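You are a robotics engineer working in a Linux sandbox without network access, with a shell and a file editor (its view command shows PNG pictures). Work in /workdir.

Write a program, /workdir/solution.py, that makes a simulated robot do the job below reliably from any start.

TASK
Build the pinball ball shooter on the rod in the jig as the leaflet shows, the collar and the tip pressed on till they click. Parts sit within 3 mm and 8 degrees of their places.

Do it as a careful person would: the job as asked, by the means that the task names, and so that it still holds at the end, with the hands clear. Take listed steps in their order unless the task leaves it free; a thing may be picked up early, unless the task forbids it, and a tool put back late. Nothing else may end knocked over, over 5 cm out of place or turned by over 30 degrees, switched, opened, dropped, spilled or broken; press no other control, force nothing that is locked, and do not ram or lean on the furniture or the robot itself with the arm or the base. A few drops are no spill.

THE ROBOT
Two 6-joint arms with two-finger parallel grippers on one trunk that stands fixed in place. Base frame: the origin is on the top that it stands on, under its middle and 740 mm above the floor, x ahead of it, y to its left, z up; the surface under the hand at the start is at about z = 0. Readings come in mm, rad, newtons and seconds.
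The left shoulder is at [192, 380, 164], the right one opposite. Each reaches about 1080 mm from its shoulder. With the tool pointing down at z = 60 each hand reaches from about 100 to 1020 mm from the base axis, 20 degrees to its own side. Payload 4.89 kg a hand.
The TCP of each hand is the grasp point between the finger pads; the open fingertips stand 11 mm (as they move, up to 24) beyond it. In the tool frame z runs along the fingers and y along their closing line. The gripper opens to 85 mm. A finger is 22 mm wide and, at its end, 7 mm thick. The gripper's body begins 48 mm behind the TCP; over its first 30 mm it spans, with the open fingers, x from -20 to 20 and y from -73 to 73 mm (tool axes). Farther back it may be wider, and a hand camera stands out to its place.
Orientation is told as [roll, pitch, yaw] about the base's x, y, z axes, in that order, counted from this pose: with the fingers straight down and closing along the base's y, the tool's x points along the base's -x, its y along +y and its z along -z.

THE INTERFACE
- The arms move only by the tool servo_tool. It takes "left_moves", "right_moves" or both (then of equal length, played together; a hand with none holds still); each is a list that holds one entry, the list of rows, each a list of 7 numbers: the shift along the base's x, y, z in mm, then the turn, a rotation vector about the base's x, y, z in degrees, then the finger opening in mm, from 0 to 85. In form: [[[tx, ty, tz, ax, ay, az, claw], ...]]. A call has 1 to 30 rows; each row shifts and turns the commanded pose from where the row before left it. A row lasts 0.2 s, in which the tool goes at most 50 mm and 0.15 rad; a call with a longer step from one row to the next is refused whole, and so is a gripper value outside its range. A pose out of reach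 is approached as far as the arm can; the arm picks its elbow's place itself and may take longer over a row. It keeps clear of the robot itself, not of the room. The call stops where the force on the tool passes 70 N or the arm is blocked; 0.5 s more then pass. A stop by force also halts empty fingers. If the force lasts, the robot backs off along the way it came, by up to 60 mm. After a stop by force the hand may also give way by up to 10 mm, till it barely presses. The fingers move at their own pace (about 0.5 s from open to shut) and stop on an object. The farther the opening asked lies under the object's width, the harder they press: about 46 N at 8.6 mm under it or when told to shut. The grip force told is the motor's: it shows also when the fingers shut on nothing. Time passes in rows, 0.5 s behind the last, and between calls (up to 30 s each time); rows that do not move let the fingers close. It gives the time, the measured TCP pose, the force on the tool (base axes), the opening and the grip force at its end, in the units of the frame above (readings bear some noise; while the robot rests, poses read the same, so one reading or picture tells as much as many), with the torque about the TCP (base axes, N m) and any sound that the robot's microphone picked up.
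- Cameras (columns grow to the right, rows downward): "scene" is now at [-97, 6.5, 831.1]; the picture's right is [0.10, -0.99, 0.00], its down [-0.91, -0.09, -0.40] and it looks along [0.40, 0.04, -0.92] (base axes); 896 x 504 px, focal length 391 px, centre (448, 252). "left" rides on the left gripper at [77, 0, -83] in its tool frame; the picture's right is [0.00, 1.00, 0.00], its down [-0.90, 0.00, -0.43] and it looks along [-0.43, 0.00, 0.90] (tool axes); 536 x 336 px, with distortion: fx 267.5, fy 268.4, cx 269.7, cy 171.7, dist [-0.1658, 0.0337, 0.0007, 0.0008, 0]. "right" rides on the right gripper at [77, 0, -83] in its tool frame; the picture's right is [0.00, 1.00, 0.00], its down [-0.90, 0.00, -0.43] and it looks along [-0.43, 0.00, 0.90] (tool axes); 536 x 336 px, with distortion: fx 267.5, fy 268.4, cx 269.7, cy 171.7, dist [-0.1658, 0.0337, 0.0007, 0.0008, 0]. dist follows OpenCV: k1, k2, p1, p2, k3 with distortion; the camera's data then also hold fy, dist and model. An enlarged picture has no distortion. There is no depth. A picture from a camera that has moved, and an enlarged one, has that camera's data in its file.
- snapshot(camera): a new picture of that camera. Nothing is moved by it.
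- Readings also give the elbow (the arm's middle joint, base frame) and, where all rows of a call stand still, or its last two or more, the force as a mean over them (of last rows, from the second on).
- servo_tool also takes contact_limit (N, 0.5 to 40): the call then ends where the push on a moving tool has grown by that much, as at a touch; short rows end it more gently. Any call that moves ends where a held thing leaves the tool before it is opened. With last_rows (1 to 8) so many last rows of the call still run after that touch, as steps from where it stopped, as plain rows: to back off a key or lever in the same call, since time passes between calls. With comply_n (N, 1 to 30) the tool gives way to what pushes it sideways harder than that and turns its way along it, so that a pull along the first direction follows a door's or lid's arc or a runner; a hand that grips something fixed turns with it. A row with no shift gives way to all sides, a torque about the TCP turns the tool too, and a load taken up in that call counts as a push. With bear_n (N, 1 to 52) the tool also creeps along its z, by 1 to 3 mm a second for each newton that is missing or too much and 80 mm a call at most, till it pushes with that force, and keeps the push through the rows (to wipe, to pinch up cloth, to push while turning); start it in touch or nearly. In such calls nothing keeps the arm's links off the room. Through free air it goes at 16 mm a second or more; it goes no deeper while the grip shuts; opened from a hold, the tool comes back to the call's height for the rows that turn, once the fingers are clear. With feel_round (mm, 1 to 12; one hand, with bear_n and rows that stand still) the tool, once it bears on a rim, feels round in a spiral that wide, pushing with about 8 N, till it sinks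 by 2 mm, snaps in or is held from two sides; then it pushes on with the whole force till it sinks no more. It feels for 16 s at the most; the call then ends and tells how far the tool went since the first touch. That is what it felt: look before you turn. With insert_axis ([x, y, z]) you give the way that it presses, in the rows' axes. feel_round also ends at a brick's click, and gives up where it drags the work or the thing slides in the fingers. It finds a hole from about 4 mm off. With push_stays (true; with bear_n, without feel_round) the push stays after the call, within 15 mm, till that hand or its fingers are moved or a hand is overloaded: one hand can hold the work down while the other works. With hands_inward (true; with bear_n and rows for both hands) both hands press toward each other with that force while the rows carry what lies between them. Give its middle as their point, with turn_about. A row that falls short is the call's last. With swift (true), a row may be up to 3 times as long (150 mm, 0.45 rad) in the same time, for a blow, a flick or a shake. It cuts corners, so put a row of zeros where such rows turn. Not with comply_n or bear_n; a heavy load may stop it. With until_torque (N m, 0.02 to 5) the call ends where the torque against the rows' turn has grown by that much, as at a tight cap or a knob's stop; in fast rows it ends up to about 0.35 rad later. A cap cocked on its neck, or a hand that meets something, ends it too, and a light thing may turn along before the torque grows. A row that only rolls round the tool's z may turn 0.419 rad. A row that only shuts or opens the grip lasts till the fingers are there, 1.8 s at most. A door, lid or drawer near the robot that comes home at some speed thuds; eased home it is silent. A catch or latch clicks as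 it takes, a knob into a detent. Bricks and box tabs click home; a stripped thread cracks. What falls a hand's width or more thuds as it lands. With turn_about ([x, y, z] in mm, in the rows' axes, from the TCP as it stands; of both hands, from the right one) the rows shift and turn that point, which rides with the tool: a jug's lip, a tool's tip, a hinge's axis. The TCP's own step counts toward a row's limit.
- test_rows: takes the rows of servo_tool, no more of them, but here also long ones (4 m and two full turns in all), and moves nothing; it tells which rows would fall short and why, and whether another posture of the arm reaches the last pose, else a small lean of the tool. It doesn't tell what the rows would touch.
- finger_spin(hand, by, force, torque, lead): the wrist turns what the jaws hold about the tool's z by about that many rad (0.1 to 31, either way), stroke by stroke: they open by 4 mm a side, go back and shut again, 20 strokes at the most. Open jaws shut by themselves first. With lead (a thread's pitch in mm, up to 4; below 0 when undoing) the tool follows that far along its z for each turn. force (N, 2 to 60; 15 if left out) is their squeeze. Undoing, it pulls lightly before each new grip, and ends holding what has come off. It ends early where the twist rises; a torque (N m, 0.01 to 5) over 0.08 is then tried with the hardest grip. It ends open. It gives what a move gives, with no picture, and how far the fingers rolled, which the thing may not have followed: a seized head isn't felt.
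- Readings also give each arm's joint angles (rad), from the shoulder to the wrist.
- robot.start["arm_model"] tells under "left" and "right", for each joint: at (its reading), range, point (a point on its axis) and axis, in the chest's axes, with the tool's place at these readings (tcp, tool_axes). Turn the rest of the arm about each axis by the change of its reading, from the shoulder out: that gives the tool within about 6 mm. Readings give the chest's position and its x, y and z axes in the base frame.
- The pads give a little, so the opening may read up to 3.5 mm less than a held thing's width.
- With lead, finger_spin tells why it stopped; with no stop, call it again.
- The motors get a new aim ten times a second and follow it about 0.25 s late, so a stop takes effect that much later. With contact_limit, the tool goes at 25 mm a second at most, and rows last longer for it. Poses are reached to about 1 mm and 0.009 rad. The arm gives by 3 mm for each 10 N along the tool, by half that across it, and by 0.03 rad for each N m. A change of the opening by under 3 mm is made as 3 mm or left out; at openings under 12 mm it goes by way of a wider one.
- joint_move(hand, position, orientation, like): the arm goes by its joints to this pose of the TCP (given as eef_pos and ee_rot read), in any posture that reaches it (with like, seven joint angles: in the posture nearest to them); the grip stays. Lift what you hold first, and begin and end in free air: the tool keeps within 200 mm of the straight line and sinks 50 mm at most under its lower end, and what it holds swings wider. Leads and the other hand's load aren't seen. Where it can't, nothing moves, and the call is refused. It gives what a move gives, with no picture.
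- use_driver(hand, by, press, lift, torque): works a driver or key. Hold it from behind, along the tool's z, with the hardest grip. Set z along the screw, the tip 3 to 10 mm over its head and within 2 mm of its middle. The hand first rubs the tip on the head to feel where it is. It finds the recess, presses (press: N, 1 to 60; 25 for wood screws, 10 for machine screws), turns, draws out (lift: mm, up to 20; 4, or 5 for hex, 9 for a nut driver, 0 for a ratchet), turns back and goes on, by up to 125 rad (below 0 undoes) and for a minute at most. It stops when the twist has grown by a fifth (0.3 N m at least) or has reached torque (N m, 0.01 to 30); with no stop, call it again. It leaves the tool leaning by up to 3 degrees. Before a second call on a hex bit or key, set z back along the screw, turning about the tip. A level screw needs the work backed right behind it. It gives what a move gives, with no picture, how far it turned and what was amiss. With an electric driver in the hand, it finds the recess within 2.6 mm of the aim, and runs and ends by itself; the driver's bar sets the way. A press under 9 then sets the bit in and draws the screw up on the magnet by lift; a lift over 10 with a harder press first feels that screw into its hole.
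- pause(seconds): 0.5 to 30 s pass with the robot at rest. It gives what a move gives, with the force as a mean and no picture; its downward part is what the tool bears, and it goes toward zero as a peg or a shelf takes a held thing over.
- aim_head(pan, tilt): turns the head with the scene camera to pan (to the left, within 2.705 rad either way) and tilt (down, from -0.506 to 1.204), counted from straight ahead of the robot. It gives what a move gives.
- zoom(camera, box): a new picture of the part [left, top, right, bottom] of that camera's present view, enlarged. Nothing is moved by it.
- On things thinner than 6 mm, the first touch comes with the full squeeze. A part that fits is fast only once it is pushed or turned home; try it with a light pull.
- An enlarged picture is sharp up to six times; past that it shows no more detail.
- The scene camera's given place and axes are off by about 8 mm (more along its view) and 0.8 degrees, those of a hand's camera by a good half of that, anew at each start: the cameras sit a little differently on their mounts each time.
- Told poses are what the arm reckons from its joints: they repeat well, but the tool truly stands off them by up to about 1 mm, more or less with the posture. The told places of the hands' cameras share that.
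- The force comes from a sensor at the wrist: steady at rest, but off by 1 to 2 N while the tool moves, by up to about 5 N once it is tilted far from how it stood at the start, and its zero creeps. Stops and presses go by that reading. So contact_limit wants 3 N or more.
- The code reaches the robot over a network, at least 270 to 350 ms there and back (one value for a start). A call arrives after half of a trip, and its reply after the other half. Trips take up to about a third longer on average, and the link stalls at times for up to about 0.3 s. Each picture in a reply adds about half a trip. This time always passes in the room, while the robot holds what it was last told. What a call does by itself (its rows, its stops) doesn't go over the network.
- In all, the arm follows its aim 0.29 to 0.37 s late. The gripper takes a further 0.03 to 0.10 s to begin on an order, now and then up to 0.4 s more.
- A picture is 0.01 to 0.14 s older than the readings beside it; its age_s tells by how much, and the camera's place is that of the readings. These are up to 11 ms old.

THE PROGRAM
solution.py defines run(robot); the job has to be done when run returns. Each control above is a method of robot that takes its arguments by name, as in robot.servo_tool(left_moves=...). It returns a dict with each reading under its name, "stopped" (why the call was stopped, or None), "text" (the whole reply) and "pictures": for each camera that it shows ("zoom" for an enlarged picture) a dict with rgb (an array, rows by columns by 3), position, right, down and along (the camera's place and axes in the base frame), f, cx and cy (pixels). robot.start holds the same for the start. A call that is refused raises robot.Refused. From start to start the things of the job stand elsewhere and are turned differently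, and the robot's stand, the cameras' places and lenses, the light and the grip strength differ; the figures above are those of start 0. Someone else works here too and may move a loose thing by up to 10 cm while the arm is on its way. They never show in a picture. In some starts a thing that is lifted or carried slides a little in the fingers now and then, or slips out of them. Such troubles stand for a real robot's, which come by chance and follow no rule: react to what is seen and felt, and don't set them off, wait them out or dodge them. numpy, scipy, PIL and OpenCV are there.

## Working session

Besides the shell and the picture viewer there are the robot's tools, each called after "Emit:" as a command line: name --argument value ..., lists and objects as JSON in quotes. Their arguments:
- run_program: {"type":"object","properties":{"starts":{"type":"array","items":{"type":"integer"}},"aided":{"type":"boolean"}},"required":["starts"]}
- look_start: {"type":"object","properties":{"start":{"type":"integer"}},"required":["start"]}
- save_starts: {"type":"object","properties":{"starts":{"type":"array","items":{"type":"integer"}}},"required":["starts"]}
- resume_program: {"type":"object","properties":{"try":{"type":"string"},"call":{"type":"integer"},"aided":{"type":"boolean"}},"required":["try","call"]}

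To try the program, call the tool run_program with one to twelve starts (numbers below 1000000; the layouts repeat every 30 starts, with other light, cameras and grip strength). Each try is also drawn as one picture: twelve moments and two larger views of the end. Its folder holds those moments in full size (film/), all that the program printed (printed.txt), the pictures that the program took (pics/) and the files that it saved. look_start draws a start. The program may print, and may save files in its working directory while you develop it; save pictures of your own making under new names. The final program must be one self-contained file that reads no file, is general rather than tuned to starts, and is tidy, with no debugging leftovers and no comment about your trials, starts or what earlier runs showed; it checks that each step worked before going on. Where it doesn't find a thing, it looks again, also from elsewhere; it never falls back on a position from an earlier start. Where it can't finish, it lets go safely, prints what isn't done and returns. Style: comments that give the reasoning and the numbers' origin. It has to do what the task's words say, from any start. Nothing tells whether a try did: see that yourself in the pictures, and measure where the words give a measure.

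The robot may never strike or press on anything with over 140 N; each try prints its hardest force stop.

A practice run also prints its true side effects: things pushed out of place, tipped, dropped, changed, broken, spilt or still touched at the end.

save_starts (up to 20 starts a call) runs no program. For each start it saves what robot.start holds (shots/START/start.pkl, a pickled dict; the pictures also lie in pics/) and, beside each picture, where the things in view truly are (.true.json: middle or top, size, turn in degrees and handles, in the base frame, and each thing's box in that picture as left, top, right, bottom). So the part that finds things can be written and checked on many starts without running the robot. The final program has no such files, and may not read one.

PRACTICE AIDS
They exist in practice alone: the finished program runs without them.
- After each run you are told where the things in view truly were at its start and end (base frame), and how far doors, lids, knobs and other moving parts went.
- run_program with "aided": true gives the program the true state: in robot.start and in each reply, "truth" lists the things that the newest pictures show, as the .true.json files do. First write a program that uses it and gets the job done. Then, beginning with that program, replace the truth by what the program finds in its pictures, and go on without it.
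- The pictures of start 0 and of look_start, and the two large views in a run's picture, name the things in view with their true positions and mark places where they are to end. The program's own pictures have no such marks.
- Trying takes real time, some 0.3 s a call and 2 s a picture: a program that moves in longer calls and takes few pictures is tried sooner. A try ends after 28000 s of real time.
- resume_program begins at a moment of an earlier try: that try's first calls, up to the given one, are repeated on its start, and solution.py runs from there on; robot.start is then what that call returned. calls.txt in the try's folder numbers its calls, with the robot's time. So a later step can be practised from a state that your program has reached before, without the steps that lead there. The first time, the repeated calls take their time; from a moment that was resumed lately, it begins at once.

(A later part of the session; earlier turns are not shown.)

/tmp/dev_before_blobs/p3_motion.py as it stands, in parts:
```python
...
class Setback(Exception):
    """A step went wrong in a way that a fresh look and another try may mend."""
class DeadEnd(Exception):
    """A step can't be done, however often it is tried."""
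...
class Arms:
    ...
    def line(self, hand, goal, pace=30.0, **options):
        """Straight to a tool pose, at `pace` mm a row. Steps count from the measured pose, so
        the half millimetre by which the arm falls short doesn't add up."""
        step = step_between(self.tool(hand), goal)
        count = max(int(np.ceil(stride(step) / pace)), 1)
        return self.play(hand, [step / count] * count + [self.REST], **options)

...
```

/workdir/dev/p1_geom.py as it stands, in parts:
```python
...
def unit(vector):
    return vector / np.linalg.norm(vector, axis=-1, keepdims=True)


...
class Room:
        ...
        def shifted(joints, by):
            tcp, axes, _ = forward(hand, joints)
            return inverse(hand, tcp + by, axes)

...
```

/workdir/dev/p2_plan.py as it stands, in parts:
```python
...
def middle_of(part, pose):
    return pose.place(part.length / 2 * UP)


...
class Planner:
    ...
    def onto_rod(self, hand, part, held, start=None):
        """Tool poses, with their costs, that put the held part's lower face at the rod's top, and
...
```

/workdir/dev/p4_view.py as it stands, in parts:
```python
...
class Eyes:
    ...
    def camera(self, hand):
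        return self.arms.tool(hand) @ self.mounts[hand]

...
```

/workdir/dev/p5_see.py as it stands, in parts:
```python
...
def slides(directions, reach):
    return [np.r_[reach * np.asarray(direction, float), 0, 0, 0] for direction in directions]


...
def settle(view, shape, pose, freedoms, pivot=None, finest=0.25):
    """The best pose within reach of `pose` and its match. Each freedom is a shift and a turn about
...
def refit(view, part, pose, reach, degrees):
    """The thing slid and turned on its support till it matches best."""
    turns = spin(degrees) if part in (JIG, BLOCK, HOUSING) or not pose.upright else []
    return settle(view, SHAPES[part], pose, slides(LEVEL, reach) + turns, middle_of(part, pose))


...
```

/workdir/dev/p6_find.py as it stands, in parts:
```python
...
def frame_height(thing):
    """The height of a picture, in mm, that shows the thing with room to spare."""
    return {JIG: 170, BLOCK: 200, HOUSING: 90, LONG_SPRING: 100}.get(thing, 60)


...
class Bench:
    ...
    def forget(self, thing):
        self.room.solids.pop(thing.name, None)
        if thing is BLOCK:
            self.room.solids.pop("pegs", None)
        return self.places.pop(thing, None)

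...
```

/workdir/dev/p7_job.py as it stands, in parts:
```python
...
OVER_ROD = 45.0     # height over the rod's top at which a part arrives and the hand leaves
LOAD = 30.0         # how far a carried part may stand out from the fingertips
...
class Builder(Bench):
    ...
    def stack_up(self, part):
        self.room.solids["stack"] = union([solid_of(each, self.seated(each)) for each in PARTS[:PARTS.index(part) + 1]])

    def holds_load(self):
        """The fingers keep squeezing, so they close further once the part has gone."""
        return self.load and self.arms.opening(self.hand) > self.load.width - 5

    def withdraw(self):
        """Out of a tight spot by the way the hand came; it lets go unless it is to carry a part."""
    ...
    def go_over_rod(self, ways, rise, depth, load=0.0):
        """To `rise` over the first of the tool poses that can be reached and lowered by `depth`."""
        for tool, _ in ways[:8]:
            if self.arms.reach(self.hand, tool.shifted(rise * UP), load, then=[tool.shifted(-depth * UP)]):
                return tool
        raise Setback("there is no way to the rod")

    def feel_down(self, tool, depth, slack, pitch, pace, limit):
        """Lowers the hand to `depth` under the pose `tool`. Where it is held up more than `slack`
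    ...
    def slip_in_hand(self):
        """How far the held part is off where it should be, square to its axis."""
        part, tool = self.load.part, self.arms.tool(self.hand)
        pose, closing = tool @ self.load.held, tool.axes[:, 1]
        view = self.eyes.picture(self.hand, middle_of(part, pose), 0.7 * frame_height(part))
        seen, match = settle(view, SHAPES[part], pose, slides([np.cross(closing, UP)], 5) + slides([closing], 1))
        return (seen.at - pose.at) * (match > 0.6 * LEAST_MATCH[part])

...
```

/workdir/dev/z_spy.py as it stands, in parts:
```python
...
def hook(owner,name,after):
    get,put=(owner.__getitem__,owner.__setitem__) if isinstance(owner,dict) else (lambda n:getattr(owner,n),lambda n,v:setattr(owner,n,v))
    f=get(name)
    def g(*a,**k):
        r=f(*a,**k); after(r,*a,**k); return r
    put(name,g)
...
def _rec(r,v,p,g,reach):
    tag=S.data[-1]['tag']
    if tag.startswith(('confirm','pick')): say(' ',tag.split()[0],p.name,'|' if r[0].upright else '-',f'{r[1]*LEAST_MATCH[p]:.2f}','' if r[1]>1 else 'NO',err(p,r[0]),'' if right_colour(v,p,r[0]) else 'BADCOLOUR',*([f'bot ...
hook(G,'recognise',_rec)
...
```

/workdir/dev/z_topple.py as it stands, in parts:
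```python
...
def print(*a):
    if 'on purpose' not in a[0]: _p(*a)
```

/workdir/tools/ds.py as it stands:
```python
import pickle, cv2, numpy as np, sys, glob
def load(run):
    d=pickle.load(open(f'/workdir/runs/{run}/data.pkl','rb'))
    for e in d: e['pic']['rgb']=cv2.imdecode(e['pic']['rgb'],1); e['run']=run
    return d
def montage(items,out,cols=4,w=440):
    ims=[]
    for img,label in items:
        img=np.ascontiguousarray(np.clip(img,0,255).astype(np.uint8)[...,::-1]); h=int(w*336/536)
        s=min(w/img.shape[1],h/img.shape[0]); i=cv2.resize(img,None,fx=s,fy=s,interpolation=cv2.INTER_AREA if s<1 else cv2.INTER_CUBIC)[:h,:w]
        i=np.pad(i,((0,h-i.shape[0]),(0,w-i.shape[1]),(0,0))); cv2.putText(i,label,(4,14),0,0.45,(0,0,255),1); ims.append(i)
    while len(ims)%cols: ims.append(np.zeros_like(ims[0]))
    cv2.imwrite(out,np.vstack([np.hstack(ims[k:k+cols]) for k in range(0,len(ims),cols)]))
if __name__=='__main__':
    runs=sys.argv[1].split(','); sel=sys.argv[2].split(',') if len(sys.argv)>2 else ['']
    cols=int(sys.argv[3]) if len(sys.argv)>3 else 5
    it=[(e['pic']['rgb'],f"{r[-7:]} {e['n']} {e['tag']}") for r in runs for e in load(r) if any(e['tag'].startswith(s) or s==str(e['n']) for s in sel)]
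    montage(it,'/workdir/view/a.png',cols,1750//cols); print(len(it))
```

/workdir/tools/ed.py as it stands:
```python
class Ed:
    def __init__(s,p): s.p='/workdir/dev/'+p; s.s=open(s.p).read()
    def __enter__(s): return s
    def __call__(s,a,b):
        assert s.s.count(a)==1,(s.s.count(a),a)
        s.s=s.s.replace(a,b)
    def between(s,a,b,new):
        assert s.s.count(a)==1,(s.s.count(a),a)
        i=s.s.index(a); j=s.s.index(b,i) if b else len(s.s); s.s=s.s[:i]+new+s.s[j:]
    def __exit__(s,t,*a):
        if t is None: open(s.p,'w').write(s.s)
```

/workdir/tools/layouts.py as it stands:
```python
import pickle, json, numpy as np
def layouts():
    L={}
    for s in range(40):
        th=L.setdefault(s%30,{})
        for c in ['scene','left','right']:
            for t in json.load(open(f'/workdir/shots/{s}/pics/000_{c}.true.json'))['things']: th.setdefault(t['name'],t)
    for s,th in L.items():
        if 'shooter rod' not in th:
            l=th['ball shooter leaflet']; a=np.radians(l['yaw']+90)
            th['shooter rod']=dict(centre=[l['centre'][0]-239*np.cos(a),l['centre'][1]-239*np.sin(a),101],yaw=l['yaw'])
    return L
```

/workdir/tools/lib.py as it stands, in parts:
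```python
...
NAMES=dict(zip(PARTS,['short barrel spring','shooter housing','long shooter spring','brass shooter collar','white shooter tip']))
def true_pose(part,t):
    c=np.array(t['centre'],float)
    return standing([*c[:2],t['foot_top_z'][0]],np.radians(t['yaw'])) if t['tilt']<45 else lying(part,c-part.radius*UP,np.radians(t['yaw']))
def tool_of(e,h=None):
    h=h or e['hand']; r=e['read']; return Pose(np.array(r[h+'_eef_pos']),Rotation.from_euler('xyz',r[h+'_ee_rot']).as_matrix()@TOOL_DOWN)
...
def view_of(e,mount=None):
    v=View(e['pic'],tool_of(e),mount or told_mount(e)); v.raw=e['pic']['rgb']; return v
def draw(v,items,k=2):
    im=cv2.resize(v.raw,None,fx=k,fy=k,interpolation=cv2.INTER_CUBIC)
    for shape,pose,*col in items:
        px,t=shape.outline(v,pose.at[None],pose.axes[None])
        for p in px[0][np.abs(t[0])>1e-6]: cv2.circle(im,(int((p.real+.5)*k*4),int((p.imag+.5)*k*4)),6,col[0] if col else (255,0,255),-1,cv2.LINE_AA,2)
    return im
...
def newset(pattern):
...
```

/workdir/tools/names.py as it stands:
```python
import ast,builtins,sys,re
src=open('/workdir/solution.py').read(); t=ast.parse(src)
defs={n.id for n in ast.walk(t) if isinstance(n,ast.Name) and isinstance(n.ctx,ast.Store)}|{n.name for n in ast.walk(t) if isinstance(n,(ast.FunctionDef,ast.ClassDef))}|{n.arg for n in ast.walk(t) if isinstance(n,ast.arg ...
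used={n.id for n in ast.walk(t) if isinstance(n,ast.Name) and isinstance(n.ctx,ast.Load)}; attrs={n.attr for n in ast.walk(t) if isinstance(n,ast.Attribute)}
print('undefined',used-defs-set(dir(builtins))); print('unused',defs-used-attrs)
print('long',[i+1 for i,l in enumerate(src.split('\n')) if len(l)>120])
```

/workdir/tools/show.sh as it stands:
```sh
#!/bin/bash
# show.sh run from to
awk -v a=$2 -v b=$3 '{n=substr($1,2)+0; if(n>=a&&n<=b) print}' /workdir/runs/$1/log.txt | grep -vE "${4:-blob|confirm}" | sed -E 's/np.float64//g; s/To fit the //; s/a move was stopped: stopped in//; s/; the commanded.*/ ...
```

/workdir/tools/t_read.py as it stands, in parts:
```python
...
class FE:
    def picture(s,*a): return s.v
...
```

```bash
cd /workdir && cat > /tmp/a.py <<'EOF'
exec(open('/workdir/tools/lib.py').read())
R={}
for pat in ('017*','018*','019*','020*','021*','023*'):
  for e in newset(pat):
    if not e['tag'].startswith('slip'): continue
    p=e['part']; v=view_of(e,e['mount']); pose=e['poses']['pose']; cl=tool_of(e).axes[:,1]; t=e['truth'][NAMES[p]]; c=np.array(t['centre'])
    los=unit(middle_of(p,pose)-v.camera.at); th=np.degrees(np.arccos(abs(los[2]))); o=[th,np.linalg.norm((middle_of(p,pose)-c)[:2])]
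    for d in (np.cross(cl,UP),unit(np.cross(cl,los))):
        s,m=settle(v,SHAPES[p],pose,slides([d],5)+slides([cl],1)); o+=[np.linalg.norm((middle_of(p,s)-c)[:2]),m/LEAST_MATCH[p]]
    R.setdefault((p.name,'side' if th>17 else 'bore'),[]).append(o)
for k,v in R.items():
    v=np.array(v); print(k,len(v),'mean err none/old/new',v[:,[1,2,4]].mean(0),'max',v[:,[1,2,4]].max(0),'least merit',np.sort(v[:,5])[:3])
EOF
python /tmp/a.py
```

```text
('short spring', 'bore') 20 mean err none/old/new [0.75 0.98 0.97] max [1.46 1.64 1.63] least merit [0.93 1.33 1.39]
('housing', 'bore') 18 mean err none/old/new [0.58 0.52 0.52] max [1.48 0.96 0.96] least merit [0.98 1.1  1.1 ]
('long spring', 'bore') 14 mean err none/old/new [0.56 0.85 0.85] max [0.99 1.4  1.4 ] least merit [1.73 1.99 2.04]
('collar', 'bore') 18 mean err none/old/new [0.8  0.65 0.65] max [1.87 1.61 1.62] least merit [1.23 1.3  1.32]
('tip', 'side') 21 mean err none/old/new [0.58 0.97 0.82] max [1.14 3.59 2.77] least merit [0.58 0.6  0.65]
('long spring', 'side') 7 mean err none/old/new [0.8  2.98 1.86] max [3.05 7.88 5.52] least merit [0.31 1.6  1.61]
('short spring', 'side') 2 mean err none/old/new [0.76 0.89 0.78] max [1.09 1.46 1.43] least merit [1.43 1.65]
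('housing', 'side') 3 mean err none/old/new [0.29 0.23 0.18] max [0.34 0.36 0.28] least merit [0.8  0.88 0.99]
```

```bash
cd /workdir && python - <<'EOF'
import sys; sys.path.insert(0,'tools')
from ed import Ed
with Ed('p7_job.py') as r:
    r('''        self.clicks_before = 0

''','''        self.clicks_before = 0
        self.doubts = set()

    def first_time(self, *doubt):
        """Some doubts are worth one second try, but not more."""
        fresh = doubt not in self.doubts
        self.doubts.add(doubt)
        return fresh

''')
    r.between('    def slip_in_hand(self):','    def find_on_rod',
'''    def slip_in_hand(self):
        """How far the held part is off where it should be, square to its axis. Only a view down its
        bore tells that: from the side, a slide along the axis looks the same."""
        part, tool = self.load.part, self.arms.tool(self.hand)
        pose, closing = tool @ self.load.held, tool.axes[:, 1]
        view = self.eyes.picture(self.hand, middle_of(part, pose), 0.7 * frame_height(part))
        sight = unit(view.camera.at - middle_of(part, pose))
        seen, match = settle(view, SHAPES[part], pose, slides([np.cross(closing, sight)], 5) + slides([closing], 1))
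        if match < 0.45 * LEAST_MATCH[part] and self.first_time("turned", part):
            raise Setback("it seems to have turned in the fingers")
        return (seen.at - pose.at) * (match > 0.6 * LEAST_MATCH[part] and sight[2] > 0.93)

    def thread(self):
        """Leads the held part over the rod's top and down to its seat, or as far as the hand can go."""
        hand, part = self.hand, self.load.part
        opening = 2 * part.radius + 16
        ways, depth = self.planner.onto_rod(hand, part, self.load.held)
        tool = self.go_over_rod(ways, OVER_ROD, depth, LOAD)
        self.way_out = opening, tool.shifted(OVER_ROD * UP)
        self.arms.line(hand, tool.shifted(14 * UP), 15)
        if not self.holds_load():
            raise Setback("it has slipped out of the fingers")
        # The rod's chamfer catches even the collar from 1.5 mm off. The tip rubs with up to 7 N.
        tool = self.feel_down(tool.shifted(-self.slip_in_hand()), 7, 2, 1.8, 1.2, 10 if part is TIP else 4)
        if tool is None:
            raise Setback("it doesn't go over the rod's top")
        self.way_out = opening, tool.shifted(OVER_ROD * UP)
        # The tip goes on as far as a light push takes it. The others may catch on the step where
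        # the rod grows from 8 to 9.5 mm.
        if part is TIP:
            self.arms.line(hand, tool.shifted(-depth * UP), 2, contact_limit=12)
        elif not self.feel_down(tool, depth, 8, 0.7, 5, 7):
            raise Setback("it doesn't slide down the rod")
        self.load, self.lost_at = None, self.jig.at
        self.stack_up(part)
        self.withdraw()

''')
    r('''            if grip is None:
                raise DeadEnd("neither hand can get at it")
''','''            if grip is None:
                if not self.first_time("hemmed in", part):
                    raise DeadEnd("neither hand can get at it")
                self.lost_at = self.forget(part).at
                continue
''')
    r('for attempt in range(8):','for attempt in range(12):')
    r('''TRIALS = ((0, 0), (1, 0), (-1, 0), (0, 0.9), (0, -0.9), (2, 0), (-2, 0), (1, 0.9), (-1, -0.9), (1, -0.9), (-1, 0.9))''',
'''TRIALS = ((0, 0), (1, 0), (-1, 0), (0, 0.9), (0, -0.9), (2, 0), (-2, 0),
          (1, 0.9), (-1, -0.9), (1, -0.9), (-1, 0.9), (3, 0), (-3, 0))''')
EOF
sed -i "s/if tag.startswith(('confirm','pick'))/if tag.startswith(('confirm','pick'))/" dev/z_spy.py
python - <<'EOF'
import sys; sys.path.insert(0,'/workdir/tools')
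from ed import Ed
with Ed('z_spy.py') as r:
    r("hook(G,'recognise',_rec)","hook(Bench,'locate',lambda l,b,v,p,g:_rec((l.pose,l.merit),v,p,g,6))")
EOF
./build.sh dev/z_spy.py; python tools/names.py
```

```text
1854 solution.py
undefined set()
unused {None, '_', '__post_init__', '__matmul__', 'pl'}
long [1783, 1787, 1794, 1805, 1806, 1813, 1815, 1824, 1826, 1827, 1830, 1831, 1833, 1834, 1835, 1840]
```

Emit:
run_program --starts '[43,35]' --aided true

```text
start 43: the program ran to its end; ended at 382 s after 208 calls; force stops 0; side effects: none; picture: runs/026_start43/film.png
truly, at the start (base frame, mm): short barrel spring middle [136.0, 129.0, 10.0], turned 97.0 degrees; shooter housing middle [281.0, -173.0, 23.0], turned 16.0 degrees; long shooter spring middle [159.0, 316.0, 44.0], turned -68.0 degrees; brass shooter collar middle [167.0, 224.0, 15.0], turned 69.0 degrees; white shooter tip middle [228.0, -11.0, 8.0], turned 11.0 degrees; ball shooter leaflet middle [466.0, 122.0, 133.0], turned -78.0 degrees; shooter rod middle [232.0, 74.0, 101.0], turned -78.0 degrees; spring peg block middle [178.0, 270.0, 10.0], turned -68.0 degrees; scrap tray middle [146.0, 567.0, 13.0], turned -78.0 degrees
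truly, at the end (base frame, mm): short barrel spring middle [232.0, 74.0, 42.0], turned 89.0 degrees; shooter housing middle [233.0, 74.0, 74.0], turned 101.0 degrees; long shooter spring middle [232.0, 74.0, 130.0], turned -55.0 degrees; brass shooter collar middle [232.0, 74.0, 169.0], turned 60.0 degrees; white shooter tip middle [232.0, 74.0, 192.0], turned 155.0 degrees
[208] The shooter is built.

start 35: the program ran to its end; ended at 384 s after 227 calls; force stops 0; side effects: none; picture: runs/026_start35/film.png
truly, at the start (base frame, mm): short barrel spring middle [462.0, -359.0, 10.0], turned -103.0 degrees; shooter housing middle [220.0, -794.0, 23.0], turned -45.0 degrees; long shooter spring middle [331.0, -431.0, 44.0], turned -102.0 degrees; brass shooter collar middle [317.0, -504.0, 15.0], turned 33.0 degrees; white shooter tip middle [314.0, -676.0, 8.0], turned -151.0 degrees; playfield leaflet middle [486.0, 104.0, 133.0], turned -78.0 degrees; brass post nut middle [296.0, 119.0, 63.0], turned -78.0 degrees; shooter rod middle [374.0, -633.0, 101.0], turned -78.0 degrees; scrap tray middle [288.0, -140.0, 13.0], turned -78.0 degrees; spring peg block middle [320.0, -480.0, 10.0], turned -102.0 degrees; ball shooter leaflet middle [607.0, -585.0, 133.0], turned -78.0 degrees
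truly, at the end (base frame, mm): short barrel spring middle [374.0, -633.0, 42.0], turned -136.0 degrees; shooter housing middle [374.0, -633.0, 74.0], turned -80.0 degrees; long shooter spring middle [373.0, -634.0, 130.0], turned -126.0 degrees; brass shooter collar middle [374.0, -634.0, 169.0], turned 15.0 degrees; white shooter tip middle [374.0, -634.0, 192.0], turned 68.0 degrees
[227] The shooter is built.
```

Emit:
run_program --starts '[58,59,60,61,62,63,64,65,66,67,68,69]' --aided true

```text
start 58: the program ran to its end; ended at 606 s after 339 calls; force stops 0; side effects: none; picture: runs/027_start58/film.png
truly, at the start (base frame, mm): short barrel spring middle [413.0, 335.0, 10.0], turned 97.0 degrees; shooter housing middle [31.0, 159.0, 23.0], turned -139.0 degrees; long shooter spring middle [299.0, 338.0, 44.0], turned -123.0 degrees; brass shooter collar middle [119.0, 313.0, 5.0], turned 134.0 degrees; white shooter tip middle [105.0, 176.0, 8.0], turned -170.0 degrees; ball shooter leaflet middle [366.0, 7.0, 133.0], turned -123.0 degrees; brass post nut middle [644.0, 725.0, 63.0], turned -123.0 degrees; scrap tray middle [454.0, 547.0, 13.0], turned -123.0 degrees; shooter rod middle [166.0, 138.0, 101.0], turned -123.0 degrees; playfield leaflet middle [768.0, 580.0, 133.0], turned -123.0 degrees; spring peg block middle [271.0, 297.0, 10.0], turned -123.0 degrees; new cover middle [671.0, 864.0, 16.0], turned -123.0 degrees; cover rest middle [669.0, 873.0, 7.0], turned -123.0 degrees
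truly, at the end (base frame, mm): short barrel spring middle [167.0, 137.0, 42.0], turned 76.0 degrees; shooter housing middle [167.0, 138.0, 74.0], turned -122.0 degrees; long shooter spring middle [167.0, 138.0, 130.0], turned -104.0 degrees; brass shooter collar middle [167.0, 138.0, 169.0], turned 94.0 degrees; white shooter tip middle [167.0, 138.0, 192.0], turned 2.0 degrees
[207] To fit the collar: the arm didn't get where it was sent; trying again.
[236] To fit the collar: the arm didn't get where it was sent; trying again.
[262] To fit the collar: no grip has worked so far; trying again.
[339] The shooter is built.

start 59: the program ran to its end; ended at 563 s after 300 calls; force stops 0; side effects: none; picture: runs/027_start59/film.png
truly, at the start (base frame, mm): short barrel spring middle [58.0, 297.0, 10.0], turned 139.0 degrees; shooter housing middle [60.0, -145.0, 23.0], turned 155.0 degrees; long shooter spring middle [278.0, 300.0, 44.0], turned -97.0 degrees; brass shooter collar middle [160.0, 313.0, 5.0], turned -45.0 degrees; ball shooter leaflet middle [316.0, -43.0, 133.0], turned -123.0 degrees; brass post nut middle [594.0, 675.0, 63.0], turned -123.0 degrees; spring peg block middle [272.0, 250.0, 10.0], turned -97.0 degrees
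truly, at the end (base frame, mm): shooter housing middle [117.0, 88.0, 74.0], turned -123.0 degrees; long shooter spring middle [117.0, 87.0, 130.0], turned -108.0 degrees; brass shooter collar middle [117.0, 88.0, 169.0], turned -40.0 degrees; white shooter tip middle [117.0, 88.0, 192.0], turned 152.0 degrees
[197] To fit the tip: it is no longer where it was seen; trying again.
[300] The shooter is built.

start 60: the program ran to its end; ended at 596 s after 338 calls; force stops 0; side effects: none; picture: runs/027_start60/film.png
truly, at the start (base frame, mm): short barrel spring middle [235.0, 381.0, 10.0], turned -39.0 degrees; shooter housing middle [221.0, -133.0, 23.0], turned -95.0 degrees; long shooter spring middle [107.0, 254.0, 44.0], turned -69.0 degrees; brass shooter collar middle [189.0, 359.0, 5.0], turned 2.0 degrees; white shooter tip middle [202.0, -6.0, 8.0], turned 146.0 degrees; playfield leaflet middle [345.0, 812.0, 133.0], turned -78.0 degrees; brass post nut middle [154.0, 827.0, 63.0], turned -78.0 degrees; ball shooter leaflet middle [466.0, 122.0, 133.0], turned -78.0 degrees; shooter rod middle [232.0, 74.0, 101.0], turned -78.0 degrees; scrap tray middle [146.0, 567.0, 13.0], turned -78.0 degrees; new cover middle [76.0, 944.0, 16.0], turned -78.0 degrees; cover rest middle [68.0, 949.0, 7.0], turned -78.0 degrees
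truly, at the end (base frame, mm): short barrel spring middle [232.0, 74.0, 42.0], turned -50.0 degrees; shooter housing middle [232.0, 74.0, 74.0], turned -75.0 degrees; long shooter spring middle [233.0, 74.0, 130.0], turned -72.0 degrees; brass shooter collar middle [233.0, 74.0, 169.0], turned 14.0 degrees; white shooter tip middle [233.0, 74.0, 192.0], turned -48.0 degrees
[106] To fit the housing: a move was stopped: stopped in row 5 (right hand): the held thing left the tool; the commanded pose is now the measured one; trying again.
[156] To fit the housing: it is no longer where it was seen; trying again.
[338] The shooter is built.

start 61: the program ran to its end; ended at 388 s after 212 calls; force stops 0; side effects: none; picture: runs/027_start61/film.png
truly, at the start (base frame, mm): short barrel spring middle [235.0, 434.0, 10.0], turned 11.0 degrees; shooter housing middle [119.0, 16.0, 23.0], turned -107.0 degrees; long shooter spring middle [353.0, 321.0, 44.0], turned -142.0 degrees; brass shooter collar middle [222.0, 372.0, 5.0], turned -121.0 degrees; white shooter tip middle [64.0, 152.0, 8.0], turned 127.0 degrees; ball shooter leaflet middle [366.0, 7.0, 133.0], turned -123.0 degrees; shooter rod middle [166.0, 138.0, 101.0], turned -123.0 degrees; spring peg block middle [314.0, 290.0, 10.0], turned -142.0 degrees
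truly, at the end (base frame, mm): short barrel spring middle [167.0, 139.0, 42.0], turned 41.0 degrees; shooter housing middle [166.0, 138.0, 74.0], turned 57.0 degrees; long shooter spring middle [166.0, 138.0, 130.0], turned -168.0 degrees; brass shooter collar middle [166.0, 138.0, 169.0], turned -95.0 degrees; white shooter tip middle [166.0, 138.0, 192.0], turned 8.0 degrees
[212] The shooter is built.

start 62: the program ran to its end; ended at 855 s after 450 calls; force stops 0; side effects: none; picture: runs/027_start62/film.png
truly, at the start (base frame, mm): shooter housing middle [46.0, 87.0, 23.0], turned 79.0 degrees; long shooter spring middle [337.0, 357.0, 44.0], turned -113.0 degrees; brass shooter collar middle [184.0, 326.0, 5.0], turned -157.0 degrees; white shooter tip middle [135.0, 282.0, 8.0], turned 99.0 degrees; ball shooter leaflet middle [366.0, 7.0, 133.0], turned -123.0 degrees; scrap tray middle [454.0, 547.0, 13.0], turned -123.0 degrees; brass post nut middle [644.0, 725.0, 63.0], turned -123.0 degrees; playfield leaflet middle [768.0, 580.0, 133.0], turned -123.0 degrees; shooter rod middle [166.0, 138.0, 101.0], turned -123.0 degrees; new cover middle [671.0, 864.0, 16.0], turned -123.0 degrees; spring peg block middle [317.0, 311.0, 10.0], turned -113.0 degrees
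truly, at the end (base frame, mm): shooter housing middle [167.0, 138.0, 74.0], turned 56.0 degrees; long shooter spring middle [166.0, 138.0, 130.0], turned -172.0 degrees; brass shooter collar middle [166.0, 138.0, 169.0], turned -163.0 degrees; white shooter tip middle [166.0, 138.0, 192.0], turned -158.0 degrees
[128] To fit the housing: a move was stopped: stopped in row 9 (right hand): the held thing left the tool; the commanded pose is now the measured one; trying again.
[270] To fit the collar: it is no longer where it was seen; trying again.
[352] To fit the tip: a move was stopped: stopped in row 15 (right hand): the held thing left the tool; the commanded pose is now the measured one; trying again.
[450] The shooter is built.

start 63: the program ran to its end; ended at 633 s after 340 calls; force stops 0; side effects: none; picture: runs/027_start63/film.png
truly, at the start (base frame, mm): short barrel spring middle [34.0, 275.0, 10.0], turned -128.0 degrees; shooter housing middle [40.0, -100.0, 23.0], turned 155.0 degrees; long shooter spring middle [249.0, 288.0, 44.0], turned -123.0 degrees; brass shooter collar middle [201.0, 372.0, 5.0], turned 119.0 degrees; white shooter tip middle [67.0, -33.0, 8.0], turned -75.0 degrees; ball shooter leaflet middle [316.0, -43.0, 133.0], turned -123.0 degrees; brass post nut middle [594.0, 675.0, 63.0], turned -123.0 degrees
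truly, at the end (base frame, mm): shooter housing middle [117.0, 88.0, 74.0], turned -123.0 degrees; long shooter spring middle [117.0, 88.0, 130.0], turned -133.0 degrees; brass shooter collar middle [117.0, 88.0, 169.0], turned 86.0 degrees; white shooter tip middle [117.0, 88.0, 192.0], turned 109.0 degrees
[155] To fit the collar: it is no longer where it was seen; trying again.
[225] To fit the tip: it is no longer where it was seen; trying again.
[276] To fit the tip: it is no longer where it was seen; trying again.
[340] The shooter is built.

start 64: the program ran to its end; ended at 369 s after 209 calls; force stops 0; side effects: none; picture: runs/027_start64/film.png
truly, at the start (base frame, mm): short barrel spring middle [183.0, 204.0, 10.0], turned -93.0 degrees; shooter housing middle [192.0, -227.0, 23.0], turned -54.0 degrees; long shooter spring middle [191.0, 346.0, 44.0], turned -41.0 degrees; brass shooter collar middle [126.0, 281.0, 5.0], turned -151.0 degrees; white shooter tip middle [227.0, -104.0, 8.0], turned -72.0 degrees; ball shooter leaflet middle [466.0, 122.0, 133.0], turned -78.0 degrees; shooter rod middle [232.0, 74.0, 101.0], turned -78.0 degrees; playfield leaflet middle [345.0, 812.0, 133.0], turned -78.0 degrees; scrap tray middle [146.0, 567.0, 13.0], turned -78.0 degrees; spring peg block middle [228.0, 313.0, 10.0], turned -41.0 degrees
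truly, at the end (base frame, mm): short barrel spring middle [232.0, 74.0, 42.0], turned -100.0 degrees; shooter housing middle [233.0, 73.0, 74.0], turned -78.0 degrees; long shooter spring middle [233.0, 73.0, 130.0], turned -46.0 degrees; brass shooter collar middle [233.0, 74.0, 169.0], turned -155.0 degrees; white shooter tip middle [233.0, 74.0, 192.0], turned -143.0 degrees
[209] The shooter is built.

start 65: the program ran to its end; ended at 384 s after 218 calls; force stops 0; side effects: none; picture: runs/027_start65/film.png
truly, at the start (base frame, mm): short barrel spring middle [462.0, -359.0, 10.0], turned -103.0 degrees; shooter housing middle [220.0, -794.0, 23.0], turned -45.0 degrees; long shooter spring middle [331.0, -431.0, 44.0], turned -102.0 degrees; brass shooter collar middle [317.0, -504.0, 15.0], turned 33.0 degrees; white shooter tip middle [314.0, -676.0, 8.0], turned -151.0 degrees; playfield leaflet middle [486.0, 104.0, 133.0], turned -78.0 degrees; brass post nut middle [296.0, 119.0, 63.0], turned -78.0 degrees; scrap tray middle [288.0, -140.0, 13.0], turned -78.0 degrees
truly, at the end (base frame, mm): short barrel spring middle [373.0, -634.0, 42.0], turned -119.0 degrees; shooter housing middle [374.0, -633.0, 74.0], turned -79.0 degrees; long shooter spring middle [374.0, -634.0, 130.0], turned -135.0 degrees; brass shooter collar middle [374.0, -633.0, 169.0], turned 14.0 degrees; white shooter tip middle [374.0, -633.0, 192.0], turned 68.0 degrees
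[218] The shooter is built.

start 66: the program ran to its end; ended at 381 s after 212 calls; force stops 0; side effects: none; picture: runs/027_start66/film.png
truly, at the start (base frame, mm): short barrel spring middle [289.0, 387.0, 10.0], turned 51.0 degrees; shooter housing middle [230.0, -104.0, 23.0], turned -78.0 degrees; long shooter spring middle [165.0, 268.0, 44.0], turned -98.0 degrees; brass shooter collar middle [106.0, 208.0, 5.0], turned 19.0 degrees; white shooter tip middle [182.0, -225.0, 8.0], turned -135.0 degrees; playfield leaflet middle [345.0, 812.0, 133.0], turned -78.0 degrees; ball shooter leaflet middle [469.0, 119.0, 133.0], turned -76.0 degrees; brass post nut middle [154.0, 827.0, 63.0], turned -78.0 degrees; scrap tray middle [146.0, 567.0, 13.0], turned -78.0 degrees; shooter rod middle [232.0, 74.0, 101.0], turned -78.0 degrees
truly, at the end (base frame, mm): short barrel spring middle [233.0, 74.0, 42.0], turned 38.0 degrees; shooter housing middle [232.0, 74.0, 74.0], turned -77.0 degrees; long shooter spring middle [233.0, 74.0, 130.0], turned -109.0 degrees; brass shooter collar middle [232.0, 74.0, 169.0], turned 8.0 degrees; white shooter tip middle [232.0, 74.0, 192.0], turned -51.0 degrees
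[212] The shooter is built.

start 67: the program ran to its end; ended at 461 s after 255 calls; force stops 0; side effects: none; picture: runs/027_start67/film.png
truly, at the start (base frame, mm): short barrel spring middle [157.0, 34.0, 10.0], turned -84.0 degrees; shooter housing middle [149.0, -226.0, 23.0], turned -140.0 degrees; long shooter spring middle [212.0, 310.0, 44.0], turned -96.0 degrees; brass shooter collar middle [360.0, 386.0, 5.0], turned -99.0 degrees; white shooter tip middle [263.0, -86.0, 8.0], turned 113.0 degrees; ball shooter leaflet middle [466.0, 122.0, 133.0], turned -78.0 degrees
truly, at the end (base frame, mm): short barrel spring middle [233.0, 74.0, 42.0], turned -93.0 degrees; shooter housing middle [233.0, 74.0, 74.0], turned -79.0 degrees; long shooter spring middle [233.0, 74.0, 130.0], turned -101.0 degrees; brass shooter collar middle [233.0, 74.0, 169.0], turned -111.0 degrees; white shooter tip middle [233.0, 74.0, 192.0], turned -58.0 degrees
[68] To fit the short spring: it is no longer where it was seen; trying again.
[255] The shooter is built.

start 68: the program ran to its end; ended at 453 s after 249 calls; force stops 0; side effects: none; picture: runs/027_start68/film.png
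truly, at the start (base frame, mm): short barrel spring middle [116.0, 92.0, 10.0], turned -109.0 degrees; shooter housing middle [259.0, -19.0, 23.0], turned -146.0 degrees; long shooter spring middle [111.0, 278.0, 44.0], turned -108.0 degrees; brass shooter collar middle [230.0, 386.0, 5.0], turned -143.0 degrees; white shooter tip middle [205.0, -119.0, 8.0], turned -112.0 degrees; playfield leaflet middle [310.0, 847.0, 133.0], turned -78.0 degrees; brass post nut middle [119.0, 862.0, 63.0], turned -78.0 degrees; ball shooter leaflet middle [431.0, 157.0, 133.0], turned -78.0 degrees; shooter rod middle [197.0, 109.0, 101.0], turned -78.0 degrees; scrap tray middle [111.0, 602.0, 13.0], turned -78.0 degrees; new cover middle [41.0, 980.0, 16.0], turned -78.0 degrees; cover rest middle [33.0, 984.0, 7.0], turned -78.0 degrees
truly, at the end (base frame, mm): shooter housing middle [197.0, 109.0, 74.0], turned -79.0 degrees; long shooter spring middle [197.0, 109.0, 130.0], turned -111.0 degrees; brass shooter collar middle [197.0, 109.0, 169.0], turned -147.0 degrees; white shooter tip middle [197.0, 109.0, 192.0], turned -48.0 degrees
[68] To fit the short spring: it is no longer where it was seen; trying again.
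[249] The shooter is built.

start 69: the program ran to its end; ended at 425 s after 230 calls; force stops 0; side effects: none; picture: runs/027_start69/film.png
truly, at the start (base frame, mm): short barrel spring middle [304.0, 214.0, 10.0], turned -125.0 degrees; shooter housing middle [46.0, 164.0, 23.0], turned -24.0 degrees; long shooter spring middle [190.0, 297.0, 44.0], turned -117.0 degrees; brass shooter collar middle [239.0, 399.0, 5.0], turned -19.0 degrees; white shooter tip middle [2.0, -171.0, 8.0], turned 125.0 degrees; ball shooter leaflet middle [316.0, -43.0, 133.0], turned -123.0 degrees; brass post nut middle [594.0, 675.0, 63.0], turned -123.0 degrees; new cover middle [621.0, 814.0, 16.0], turned -123.0 degrees; scrap tray middle [404.0, 497.0, 13.0], turned -123.0 degrees; cover rest middle [619.0, 823.0, 7.0], turned -123.0 degrees
truly, at the end (base frame, mm): shooter housing middle [116.0, 89.0, 74.0], turned 53.0 degrees; long shooter spring middle [116.0, 89.0, 130.0], turned -98.0 degrees; brass shooter collar middle [117.0, 88.0, 169.0], turned 15.0 degrees; white shooter tip middle [117.0, 88.0, 192.0], turned 82.0 degrees
[176] To fit the tip: it is no longer where it was seen; trying again.
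[230] The shooter is built.
```

```bash
cd /workdir && tools/show.sh 027_start58 150 320 'blob|confirm|picked False' 330 | sed -E 's/right hand would fall short://; s/another posture of the arm reaches.*//' | cut -c1-200; echo; tools/show.sh 027_start63 200 320 'blob|confirm [^t]|picked False' 150
```

```text
[151]   feel 131 [0. 0.] at [   0.    -0.6 -129.7] F [ 0.2 -0.7 -1.2]
[157]   on rod short spring 0.48 ('-0.2', 'err [ 0.2 -0.6 -0.7]', '-0.0')
[157] PLAN housing [ 31.9 158.3   0. ] upright ('right', 40, 18.5, 34.5, 0.0, (0.2), None)
[161]   pick housing | 0.59  err [ 0.4 -0.9 -0.5] dyaw -2 
[165]   picked (18.8, 18.8)
[169]   slip [-0.5 -0.2 -0. ] 0.44 err [ 0.1 -0.1 -0.3] dyaw -2
[171]   feel 7 [0. 0.] at [ 0.3 -0.  -7.5] F [-0.7 -1.  -2.1]
[173]   feel 145 [0. 0.] at [   0.    -0.2 -144.9] F [-1.  -1.4 -2.5]
[179]   on rod housing 0.47 ('0.4', 'err [-0.5 -0.2 -0.1] dyaw -0', '1.6')
[182]   on rod housing 0.46 ('0.4', 'err [-0.6 -0.3 -0.1] dyaw -0', '1.6')
[182] PLAN long spring [297.4 338.4  10. ] upright ('right', 24, 14.0, 30.0, 0.0, (0.8), None)
[186]   pick long spring | 0.39  err [-0.2  0.1 -0.5] 
[190]   picked (14.4, 14.4)
[194]   slip [-0.1  0.4  0. ] 0.57 err [-0.3  0.5 -0.3]
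[196]   feel 7 [0. 0.] at [-0.   0.3 -7.4] F [ 0.  -0.5  0. ]
[198]   feel 100 [0. 0.] at [ -0.4   0.2 -99.8] F [ 0.2 -0.4  3.1]
[204]   on rod long spring 0.46 ('0.1', 'err [ 0.4  0.8 -0.4]', '-0.0')
[204] PLAN collar [118.2 314.    0. ] upright ('right', 40, 18.0, 34.0, 0.0, (1.2), None)
[206] test_rows  row 10, 11 (row 10: the arm would meet the robot's body; short by 8.0 mm and 0.017 rad; no clear posture reaches the last pose from here)
[207] >>> collar: the arm didn't get where it was sent; trying again.
[210] PLAN collar [118.2 314.    0. ] upright ('left', 48, 18.0, 34.0, 0.0, (1.8), None)
[221] adjust 9 jig [166.4 138.2] [166.0, 138.0, 101.0] mount [-2.  -1.5  1.2] miss [0.1 0.1 0.1 0.1 0.1 0.  0.1 0.  0.1]
[223] test_rows left hand would fall short: row 16, 17 (row 16: the arm would meet the robot's body; short by 8.0 mm and 0.0 rad; 
[223] PLAN collar [118.2 314.    0. ] upright ('left', 40, 18.0, 34.0, 0.0, (0.9), None)
[224] test_rows left hand would fall short: row 14, 15, 16 (row 14: the arm would meet the robot's body; short by 13.0 mm and 0.0 rad; 
[224] PLAN collar [118.2 314.    0. ] upright ('left', 40, 18.0, 34.0, 0.0, (1.6), None)
[225] test_rows left hand would fall short: row 24 (row 24: the arm would meet the robot's body; short by 29.0 mm and 0.0 rad; 
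[225] PLAN collar [118.2 314.    0. ] upright ('left', 48, 18.0, 34.0, 0.0, (1.9), None)
[226] test_rows left hand would fall short: row 15, 17 (row 15: the arm would meet the robot's body; short by 15.0 mm and 0.0 rad; 
[226] PLAN collar [118.2 314.    0. ] upright ('left', 48, 18.0, 34.0, 0.0, (2.4), None)
[227] test_rows left hand would fall short: row 14 (row 14: the arm would meet the robot's body; short by 27.0 mm and 0.0 rad; 
[227] PLAN collar [118.2 314.    0. ] upright ('left', 48, 18.0, 34.0, 0.0, (2.4), None)
[228] test_rows left hand would fall short: row 13, 14, 15 (row 13: the arm would meet the robot's body; short by 15.0 mm and 0.0 rad; 
[228] PLAN collar [118.2 314.    0. ] upright ('left', 40, 18.0, 34.0, 0.0, (2.5), None)
[229] test_rows left hand would fall short: row 20, 21 (row 20: the arm would meet the robot's body; short by 15.0 mm and 0.0 rad; 
[229] PLAN collar [118.2 314.    0. ] upright ('left', 48, 18.0, 34.0, 0.0, (2.6), None)
[230] test_rows left hand would fall short: row 15 (row 15: the arm would meet the robot's body; short by 12.0 mm and 0.0 rad; 
[230] PLAN collar [118.2 314.    0. ] upright ('left', 40, 18.0, 34.0, 0.0, (2.6), None)
[231] test_rows left hand would fall short: row 12, 14 (row 12: the arm would meet the robot's body; short by 10.0 mm and 0.035 rad; 
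[231] PLAN collar [118.2 314.    0. ] upright ('left', 48, 18.0, 34.0, 0.0, (2.7), None)
[232] test_rows left hand would fall short: row 16, 17 (row 16: the arm would meet the robot's body; short by 14.0 mm and 0.0 rad; 
[232] PLAN collar [118.2 314.    0. ] upright ('left', 40, 18.0, 34.0, 0.0, (2.7), None)
[233] test_rows left hand would fall short: row 15, 16 (row 15: the arm would meet the robot's body; short by 8.0 mm and 0.0 rad; 
[233] PLAN collar [118.2 314.    0. ] upright ('left', 48, 18.0, 34.0, 0.0, (2.8), None)
[234] test_rows left hand would fall short: row 12, 13, 14 (row 12: the arm would meet the robot's body; short by 13.0 mm and 0.0 rad; 
[234] PLAN collar [118.2 314.    0. ] upright ('left', 48, 18.0, 34.0, 0.0, (2.9), None)
[235] test_rows left hand would fall short: row 16 (row 16: the arm would meet the robot's body; short by 6.0 mm and 0.052 rad; 
[236] >>> collar: the arm didn't get where it was sent; trying again.
[240] PLAN collar [118.2 314.    0. ] upright ('right', 48, 18.0, 34.0, 0.0, (3.3), None)
[244] test_rows  row 12, 13, 14 (row 12: the arm would meet the robot's body; short by 19.0 mm and 0.017 rad; no clear posture reaches the last pose from here)
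[244] PLAN collar [118.2 314.    0. ] upright ('right', 40, 18.0, 34.0, 0.0, (2.9), None)
[245] test_rows  row 13, 14, 15 (row 13: the arm would meet the robot's body; short by 30.0 mm and 0.052 rad; no clear posture reaches the last pose from here)
[245] PLAN collar [118.2 314.    0. ] upright ('right', 48, 18.0, 34.0, 0.0, (3.2), None)
[246] test_rows  row 11, 12, 13 (row 11: the arm would meet the robot's body; short by 11.0 mm and 0.017 rad; no clear posture reaches the last pose from here)
[246] PLAN collar [118.2 314.    0. ] upright ('right', 40, 18.0, 34.0, 0.0, (3.2), None)
[247] test_rows  row 13, 14, 15 (row 13: the arm would meet the robot's body; short by 4.0 mm and 0.0 rad; no clear posture reaches the last pose from here; it does with the tool turned by
[247] PLAN collar [118.2 314.    0. ] upright ('right', 48, 18.0, 34.0, 0.0, (3.3), None)
[248] test_rows  row 12, 13 (row 12: the arm would meet the robot's body; short by 19.0 mm and 0.0 rad; no clear posture reaches the last pose from here)
[248] PLAN collar [118.2 314.    0. ] upright ('right', 40, 18.0, 34.0, 0.0, (3.3), None)
[249] test_rows  row 13, 14 (row 13: the arm would meet the robot's body; short by 31.0 mm and 0.0 rad; no clear posture reaches the last pose from here)
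[249] PLAN collar [118.2 314.    0. ] upright ('right', 32, 18.0, 34.0, 0.0, (3.4), None)
[250] test_rows  row 13, 14, 15 (row 13: the arm would meet the robot's body; short by 27.0 mm and 0.035 rad; no clear posture reaches the last pose from here)
[250] PLAN collar [118.2 314.    0. ] upright ('right', 32, 18.0, 34.0, 0.0, (3.5), None)
[251] test_rows  row 13, 14, 15 (row 13: the arm would meet the robot's body; short by 19.0 mm and 0.035 rad; no clear posture reaches the last pose from here)
[251] PLAN collar [118.2 314.    0. ] upright ('right', 48, 18.0, 34.0, 0.0, (3.5), None)
[252] test_rows  row 14, 15 (row 14: the arm would meet the robot's body; short by 32.0 mm and 0.0 rad; 
[252] PLAN collar [118.2 314.    0. ] upright ('right', 40, 18.0, 34.0, 0.0, (3.7), None)
[253] test_rows  row 13, 14, 15 (row 13: the arm would meet the robot's body; short by 21.0 mm and 0.017 rad; no clear posture reaches the last pose from here)
[253] PLAN collar [118.2 314.    0. ] upright ('right', 32, 18.0, 34.0, 0.0, (3.8), None)
[254] test_rows  row 14, 15, 16 (row 14: the arm would meet the robot's body; short by 10.0 mm and 0.017 rad; no clear posture reaches the last pose from here)
[254] PLAN collar [118.2 314.    0. ] upright ('right', 24, 18.0, 34.0, 0.0, (4.0), None)
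[255] test_rows  row 13, 14, 15 (row 13: the arm would meet the robot's body; short by 23.0 mm and 0.035 rad; no clear posture reaches the last pose from here)
[255] PLAN collar [118.2 314.    0. ] upright ('right', 24, 18.0, 34.0, 0.0, (4.2), None)
[256] test_rows  row 13, 14 (row 13: the arm would meet the robot's body; short by 28.0 mm and 0.0 rad; no clear posture reaches the last pose from here)
[256] PLAN collar [118.2 314.    0. ] upright ('right', 48, 18.0, 34.0, 0.0, (4.2), None)
[257] test_rows  row 13, 14, 15 (row 13: the arm would meet the robot's body; short by 23.0 mm and 0.035 rad; no clear posture reaches the last pose from here)
[257] PLAN collar [118.2 314.    0. ] upright ('left', 48, 18.0, 34.0, 0.0, (4.3), None)
[262] test_rows left hand would fall short: row 15, 16 (row 15: the arm would meet the robot's body; short by 16.0 mm and 0.035 rad; 
[262] >>> collar: no grip has worked so far; trying again.
[265] PLAN collar [118.2 314.    0. ] upright ('left', 32, 18.0, 34.0, 0.0, (3.6), None)
[270]   pick collar | 0.87  err [-0.9  0.2 -0. ] 
[274]   picked (17.6, 17.6)
[278]   slip [ 0.  0. -0.] 0.81 err [-0.  -0.5  0.2]
[280]   feel 7 [0. 0.] at [-0.  -0.3 -7.8] F [ 1.1 -1.2  1.4]
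[282]   feel 32 [0. 0.] at [ -0.1  -0.3 -30.5] F [ 1.4 -0.1  7.2]
[288]   on rod collar 0.61 ('0.7', 'err [ 0.4 -0.6 -0.3]', '-0.0')
[297]   ! ['heard: snap']
[297]   proud -0.3 push 22 op 10.8
[300]   pressed collar 1
[304]   on rod housing 0.54 ('1.1', 'err [-0.2  0.8  0.6] dyaw 0', '2.0')
[304] PLAN tip [117.1 177.4   8. ] lying ('left', -36, 16.0, 32.0, 0.0, (0.5), None)
[308]   pick tip - 0.66  err [ 1.1  0.1 -0. ] dyaw -0  both 0.66 0.40 groove 0.01 0.00
[312]   picked (14.0, 14.0)
[316]   slip [-1.  -0.3  0.3] 0.43 err [-1.3 -0.3 -0.9]
[318]   feel 7 [0. 0.] at [ 0.3  0.3 -7.3] F [1.7 1.3 3.8]

[200]   on rod collar 0.59 ('0.3', 'err [ 1.  -0.6 -0.7]', '-0.0')
[208]   ! ['heard: snap']
[210]   proud 0.2 push 27 op 10.9
[213]   pressed collar 1
[217]   on rod housing 0.53 ('1.5', 'err [ 0.2 -1.3  1. ] dyaw 0', '0.6')
[217] PLAN tip [ 65.9 -22.5   8. ] lying ('left', 36, 16.0, 32.0, 0.0, (2.1), array([   2.1, -158.9,    8. ]))
[221]   pick tip - 0.54  err [-1.8  5.9 -0. ] dyaw -179 BADCOLOUR both 0.87 0.54 groove 0.10 1.09
[221] PLAN tip [ 68.4 -37.7   8. ] lying ('left', 36, 16.0, 22.0, 1.5, (5.2), array([   7.2, -165.4,    8. ]))
[225]   pick tip - 0.43 NO err [ 0.  -0.1 -0. ] dyaw -0  both 0.46 0.43 groove 0.03 0.11
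[225] >>> tip: it is no longer where it was seen; trying again.
[249]   confirm tip - 0.70  err [ 1.7 -0.2 -0. ] dyaw 0  both 0.70 0.54 groove 0.25 -0.00
[249] surveyed ['block', 'tip'] tiles 4
[249] PLAN tip [ 65.8 -22.6   8. ] lying ('right', -24, 16.0, 32.0, 0.0, (2.9), array([ -13.9, -171.4,    8. ]))
[252] PLAN tip [ 65.8 -22.6   8. ] lying ('right', 24, 16.0, 32.0, 0.0, (4.1), array([ -27.7, -142.4,    8. ]))
[252] PLAN tip [ 65.8 -22.6   8. ] lying ('left', 24, 16.0, 32.0, 0.0, (6.1), array([ -15.5, -170.3,    8. ]))
[263]   picked (13.6, 13.6)
[268] PLAN tip [ -15.5 -170.3    8. ] lying ('left', -36, 16.0, 32.0, 0.0, (0.6), None)
[273]   pick tip - 0.52  err [-0.5 -1.6 -0. ] dyaw -90 BADCOLOUR both 0.52 0.33 groove 0.04 -0.01
[273] PLAN tip [ -19.1 -165.6    8. ] lying ('left', -36, 16.0, 32.0, 0.0, (0.4), None)
[276]   pick tip - 0.48 NO err [-0.5 -1.5 -0. ] dyaw -90 BADCOLOUR both 0.48 0.31 groove 0.02 -0.02
[276] >>> tip: it is no longer where it was seen; trying again.
[289]   on rod tip 0.05 None
[302]   confirm tip - 0.76  err [ 0.3 -1.5 -0. ] dyaw -90  both 0.76 0.46 groove 0.09 0.00
[302] surveyed ['block', 'tip'] tiles 5
[302] PLAN tip [ -18.3 -165.5    8. ] lying ('right', -24, 16.0, 32.0, 0.0, (1.3), None)
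[309]   pick tip - 0.52  err [-0.4 -0.9 -0. ] dyaw -90 BADCOLOUR both 0.52 0.34 groove 0.05 -0.04
[313]   picked (13.6, 13.6)
[317]   slip [ 0. -0.  0.] 0.46 err [-0.2  0.4 -0.8]
[319]   feel 7 [0. 0.] at [ 0.1  0.8 -6.6] F [ 0.2 -1.3  3.5]
```

```bash
cd /workdir && grep -hE " pick .* NO" runs/0{17,18,19,2}*/log.txt | sed -E 's/\[[0-9]+ [0-9]+s\] +pick //; s/ dyaw.*//' | awk '{printf "%s; ", $0}' | sed -E 's/ +/ /g' | cut -c1-1500; cat > /tmp/a.py <<'EOF'
exec(open('/workdir/tools/lib.py').read())
ims=[]
for e in newset('027_start63'):
    if e['n'] in (221,225,249,273,276,309):
        v=view_of(e,e['mount']); pose,m=refit(v,TIP,true_pose(TIP,e['truth'][NAMES[TIP]]),4,10)
        ims.append(cv2.resize(draw(v,[(SHAPES[TIP],pose)]),(420,263)))
cv2.imwrite('/workdir/view/a.png',np.vstack([np.hstack(ims[:3]),np.hstack(ims[3:])])[...,::-1])
EOF
python /tmp/a.py
```

```text
tip NO 0.03 err [-64.9 13.6 0. ]; short spring NO 0.01 err [ 88.3 -25.6 -0.5]; short spring NO 0.07 err [21.8 58.1 -0.5]; housing NO 0.05 err [ 21.8 -74.7 -0.5]; tip - 0.24 NO err [ 6.2 4.4 -0. ]; collar | 0.07 NO err [-83.2 46.5 0. ] BADCOLOUR; housing | 0.08 NO err [-28.2 -62.7 -0.5]; short spring | 0.07 NO err [-57.9 -49.8 -0.5] BADCOLOUR; short spring | 0.00 NO err [ 10.2 -95.3 -0.5] BADCOLOUR; tip - 0.38 NO err [ 0.7 -0.7 -0. ]; housing | 0.08 NO err [ 39.8 -65.3 -0.5]; collar | 0.07 NO err [-56.4 -82.1 0. ] BADCOLOUR; collar | 0.05 NO err [-89.6 -16.1 0. ] BADCOLOUR; tip - 0.43 NO err [ 0. -0.1 -0. ]; tip - 0.48 NO err [-0.5 -1.5 -0. ]; short spring | 0.03 NO err [-54.3 60.1 -0.5] BADCOLOUR; short spring | 0.17 NO err [ 85.3 -44.9 -0.5] BADCOLOUR; tip - 0.04 NO err [44. 65.9 -0. ]; 
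```

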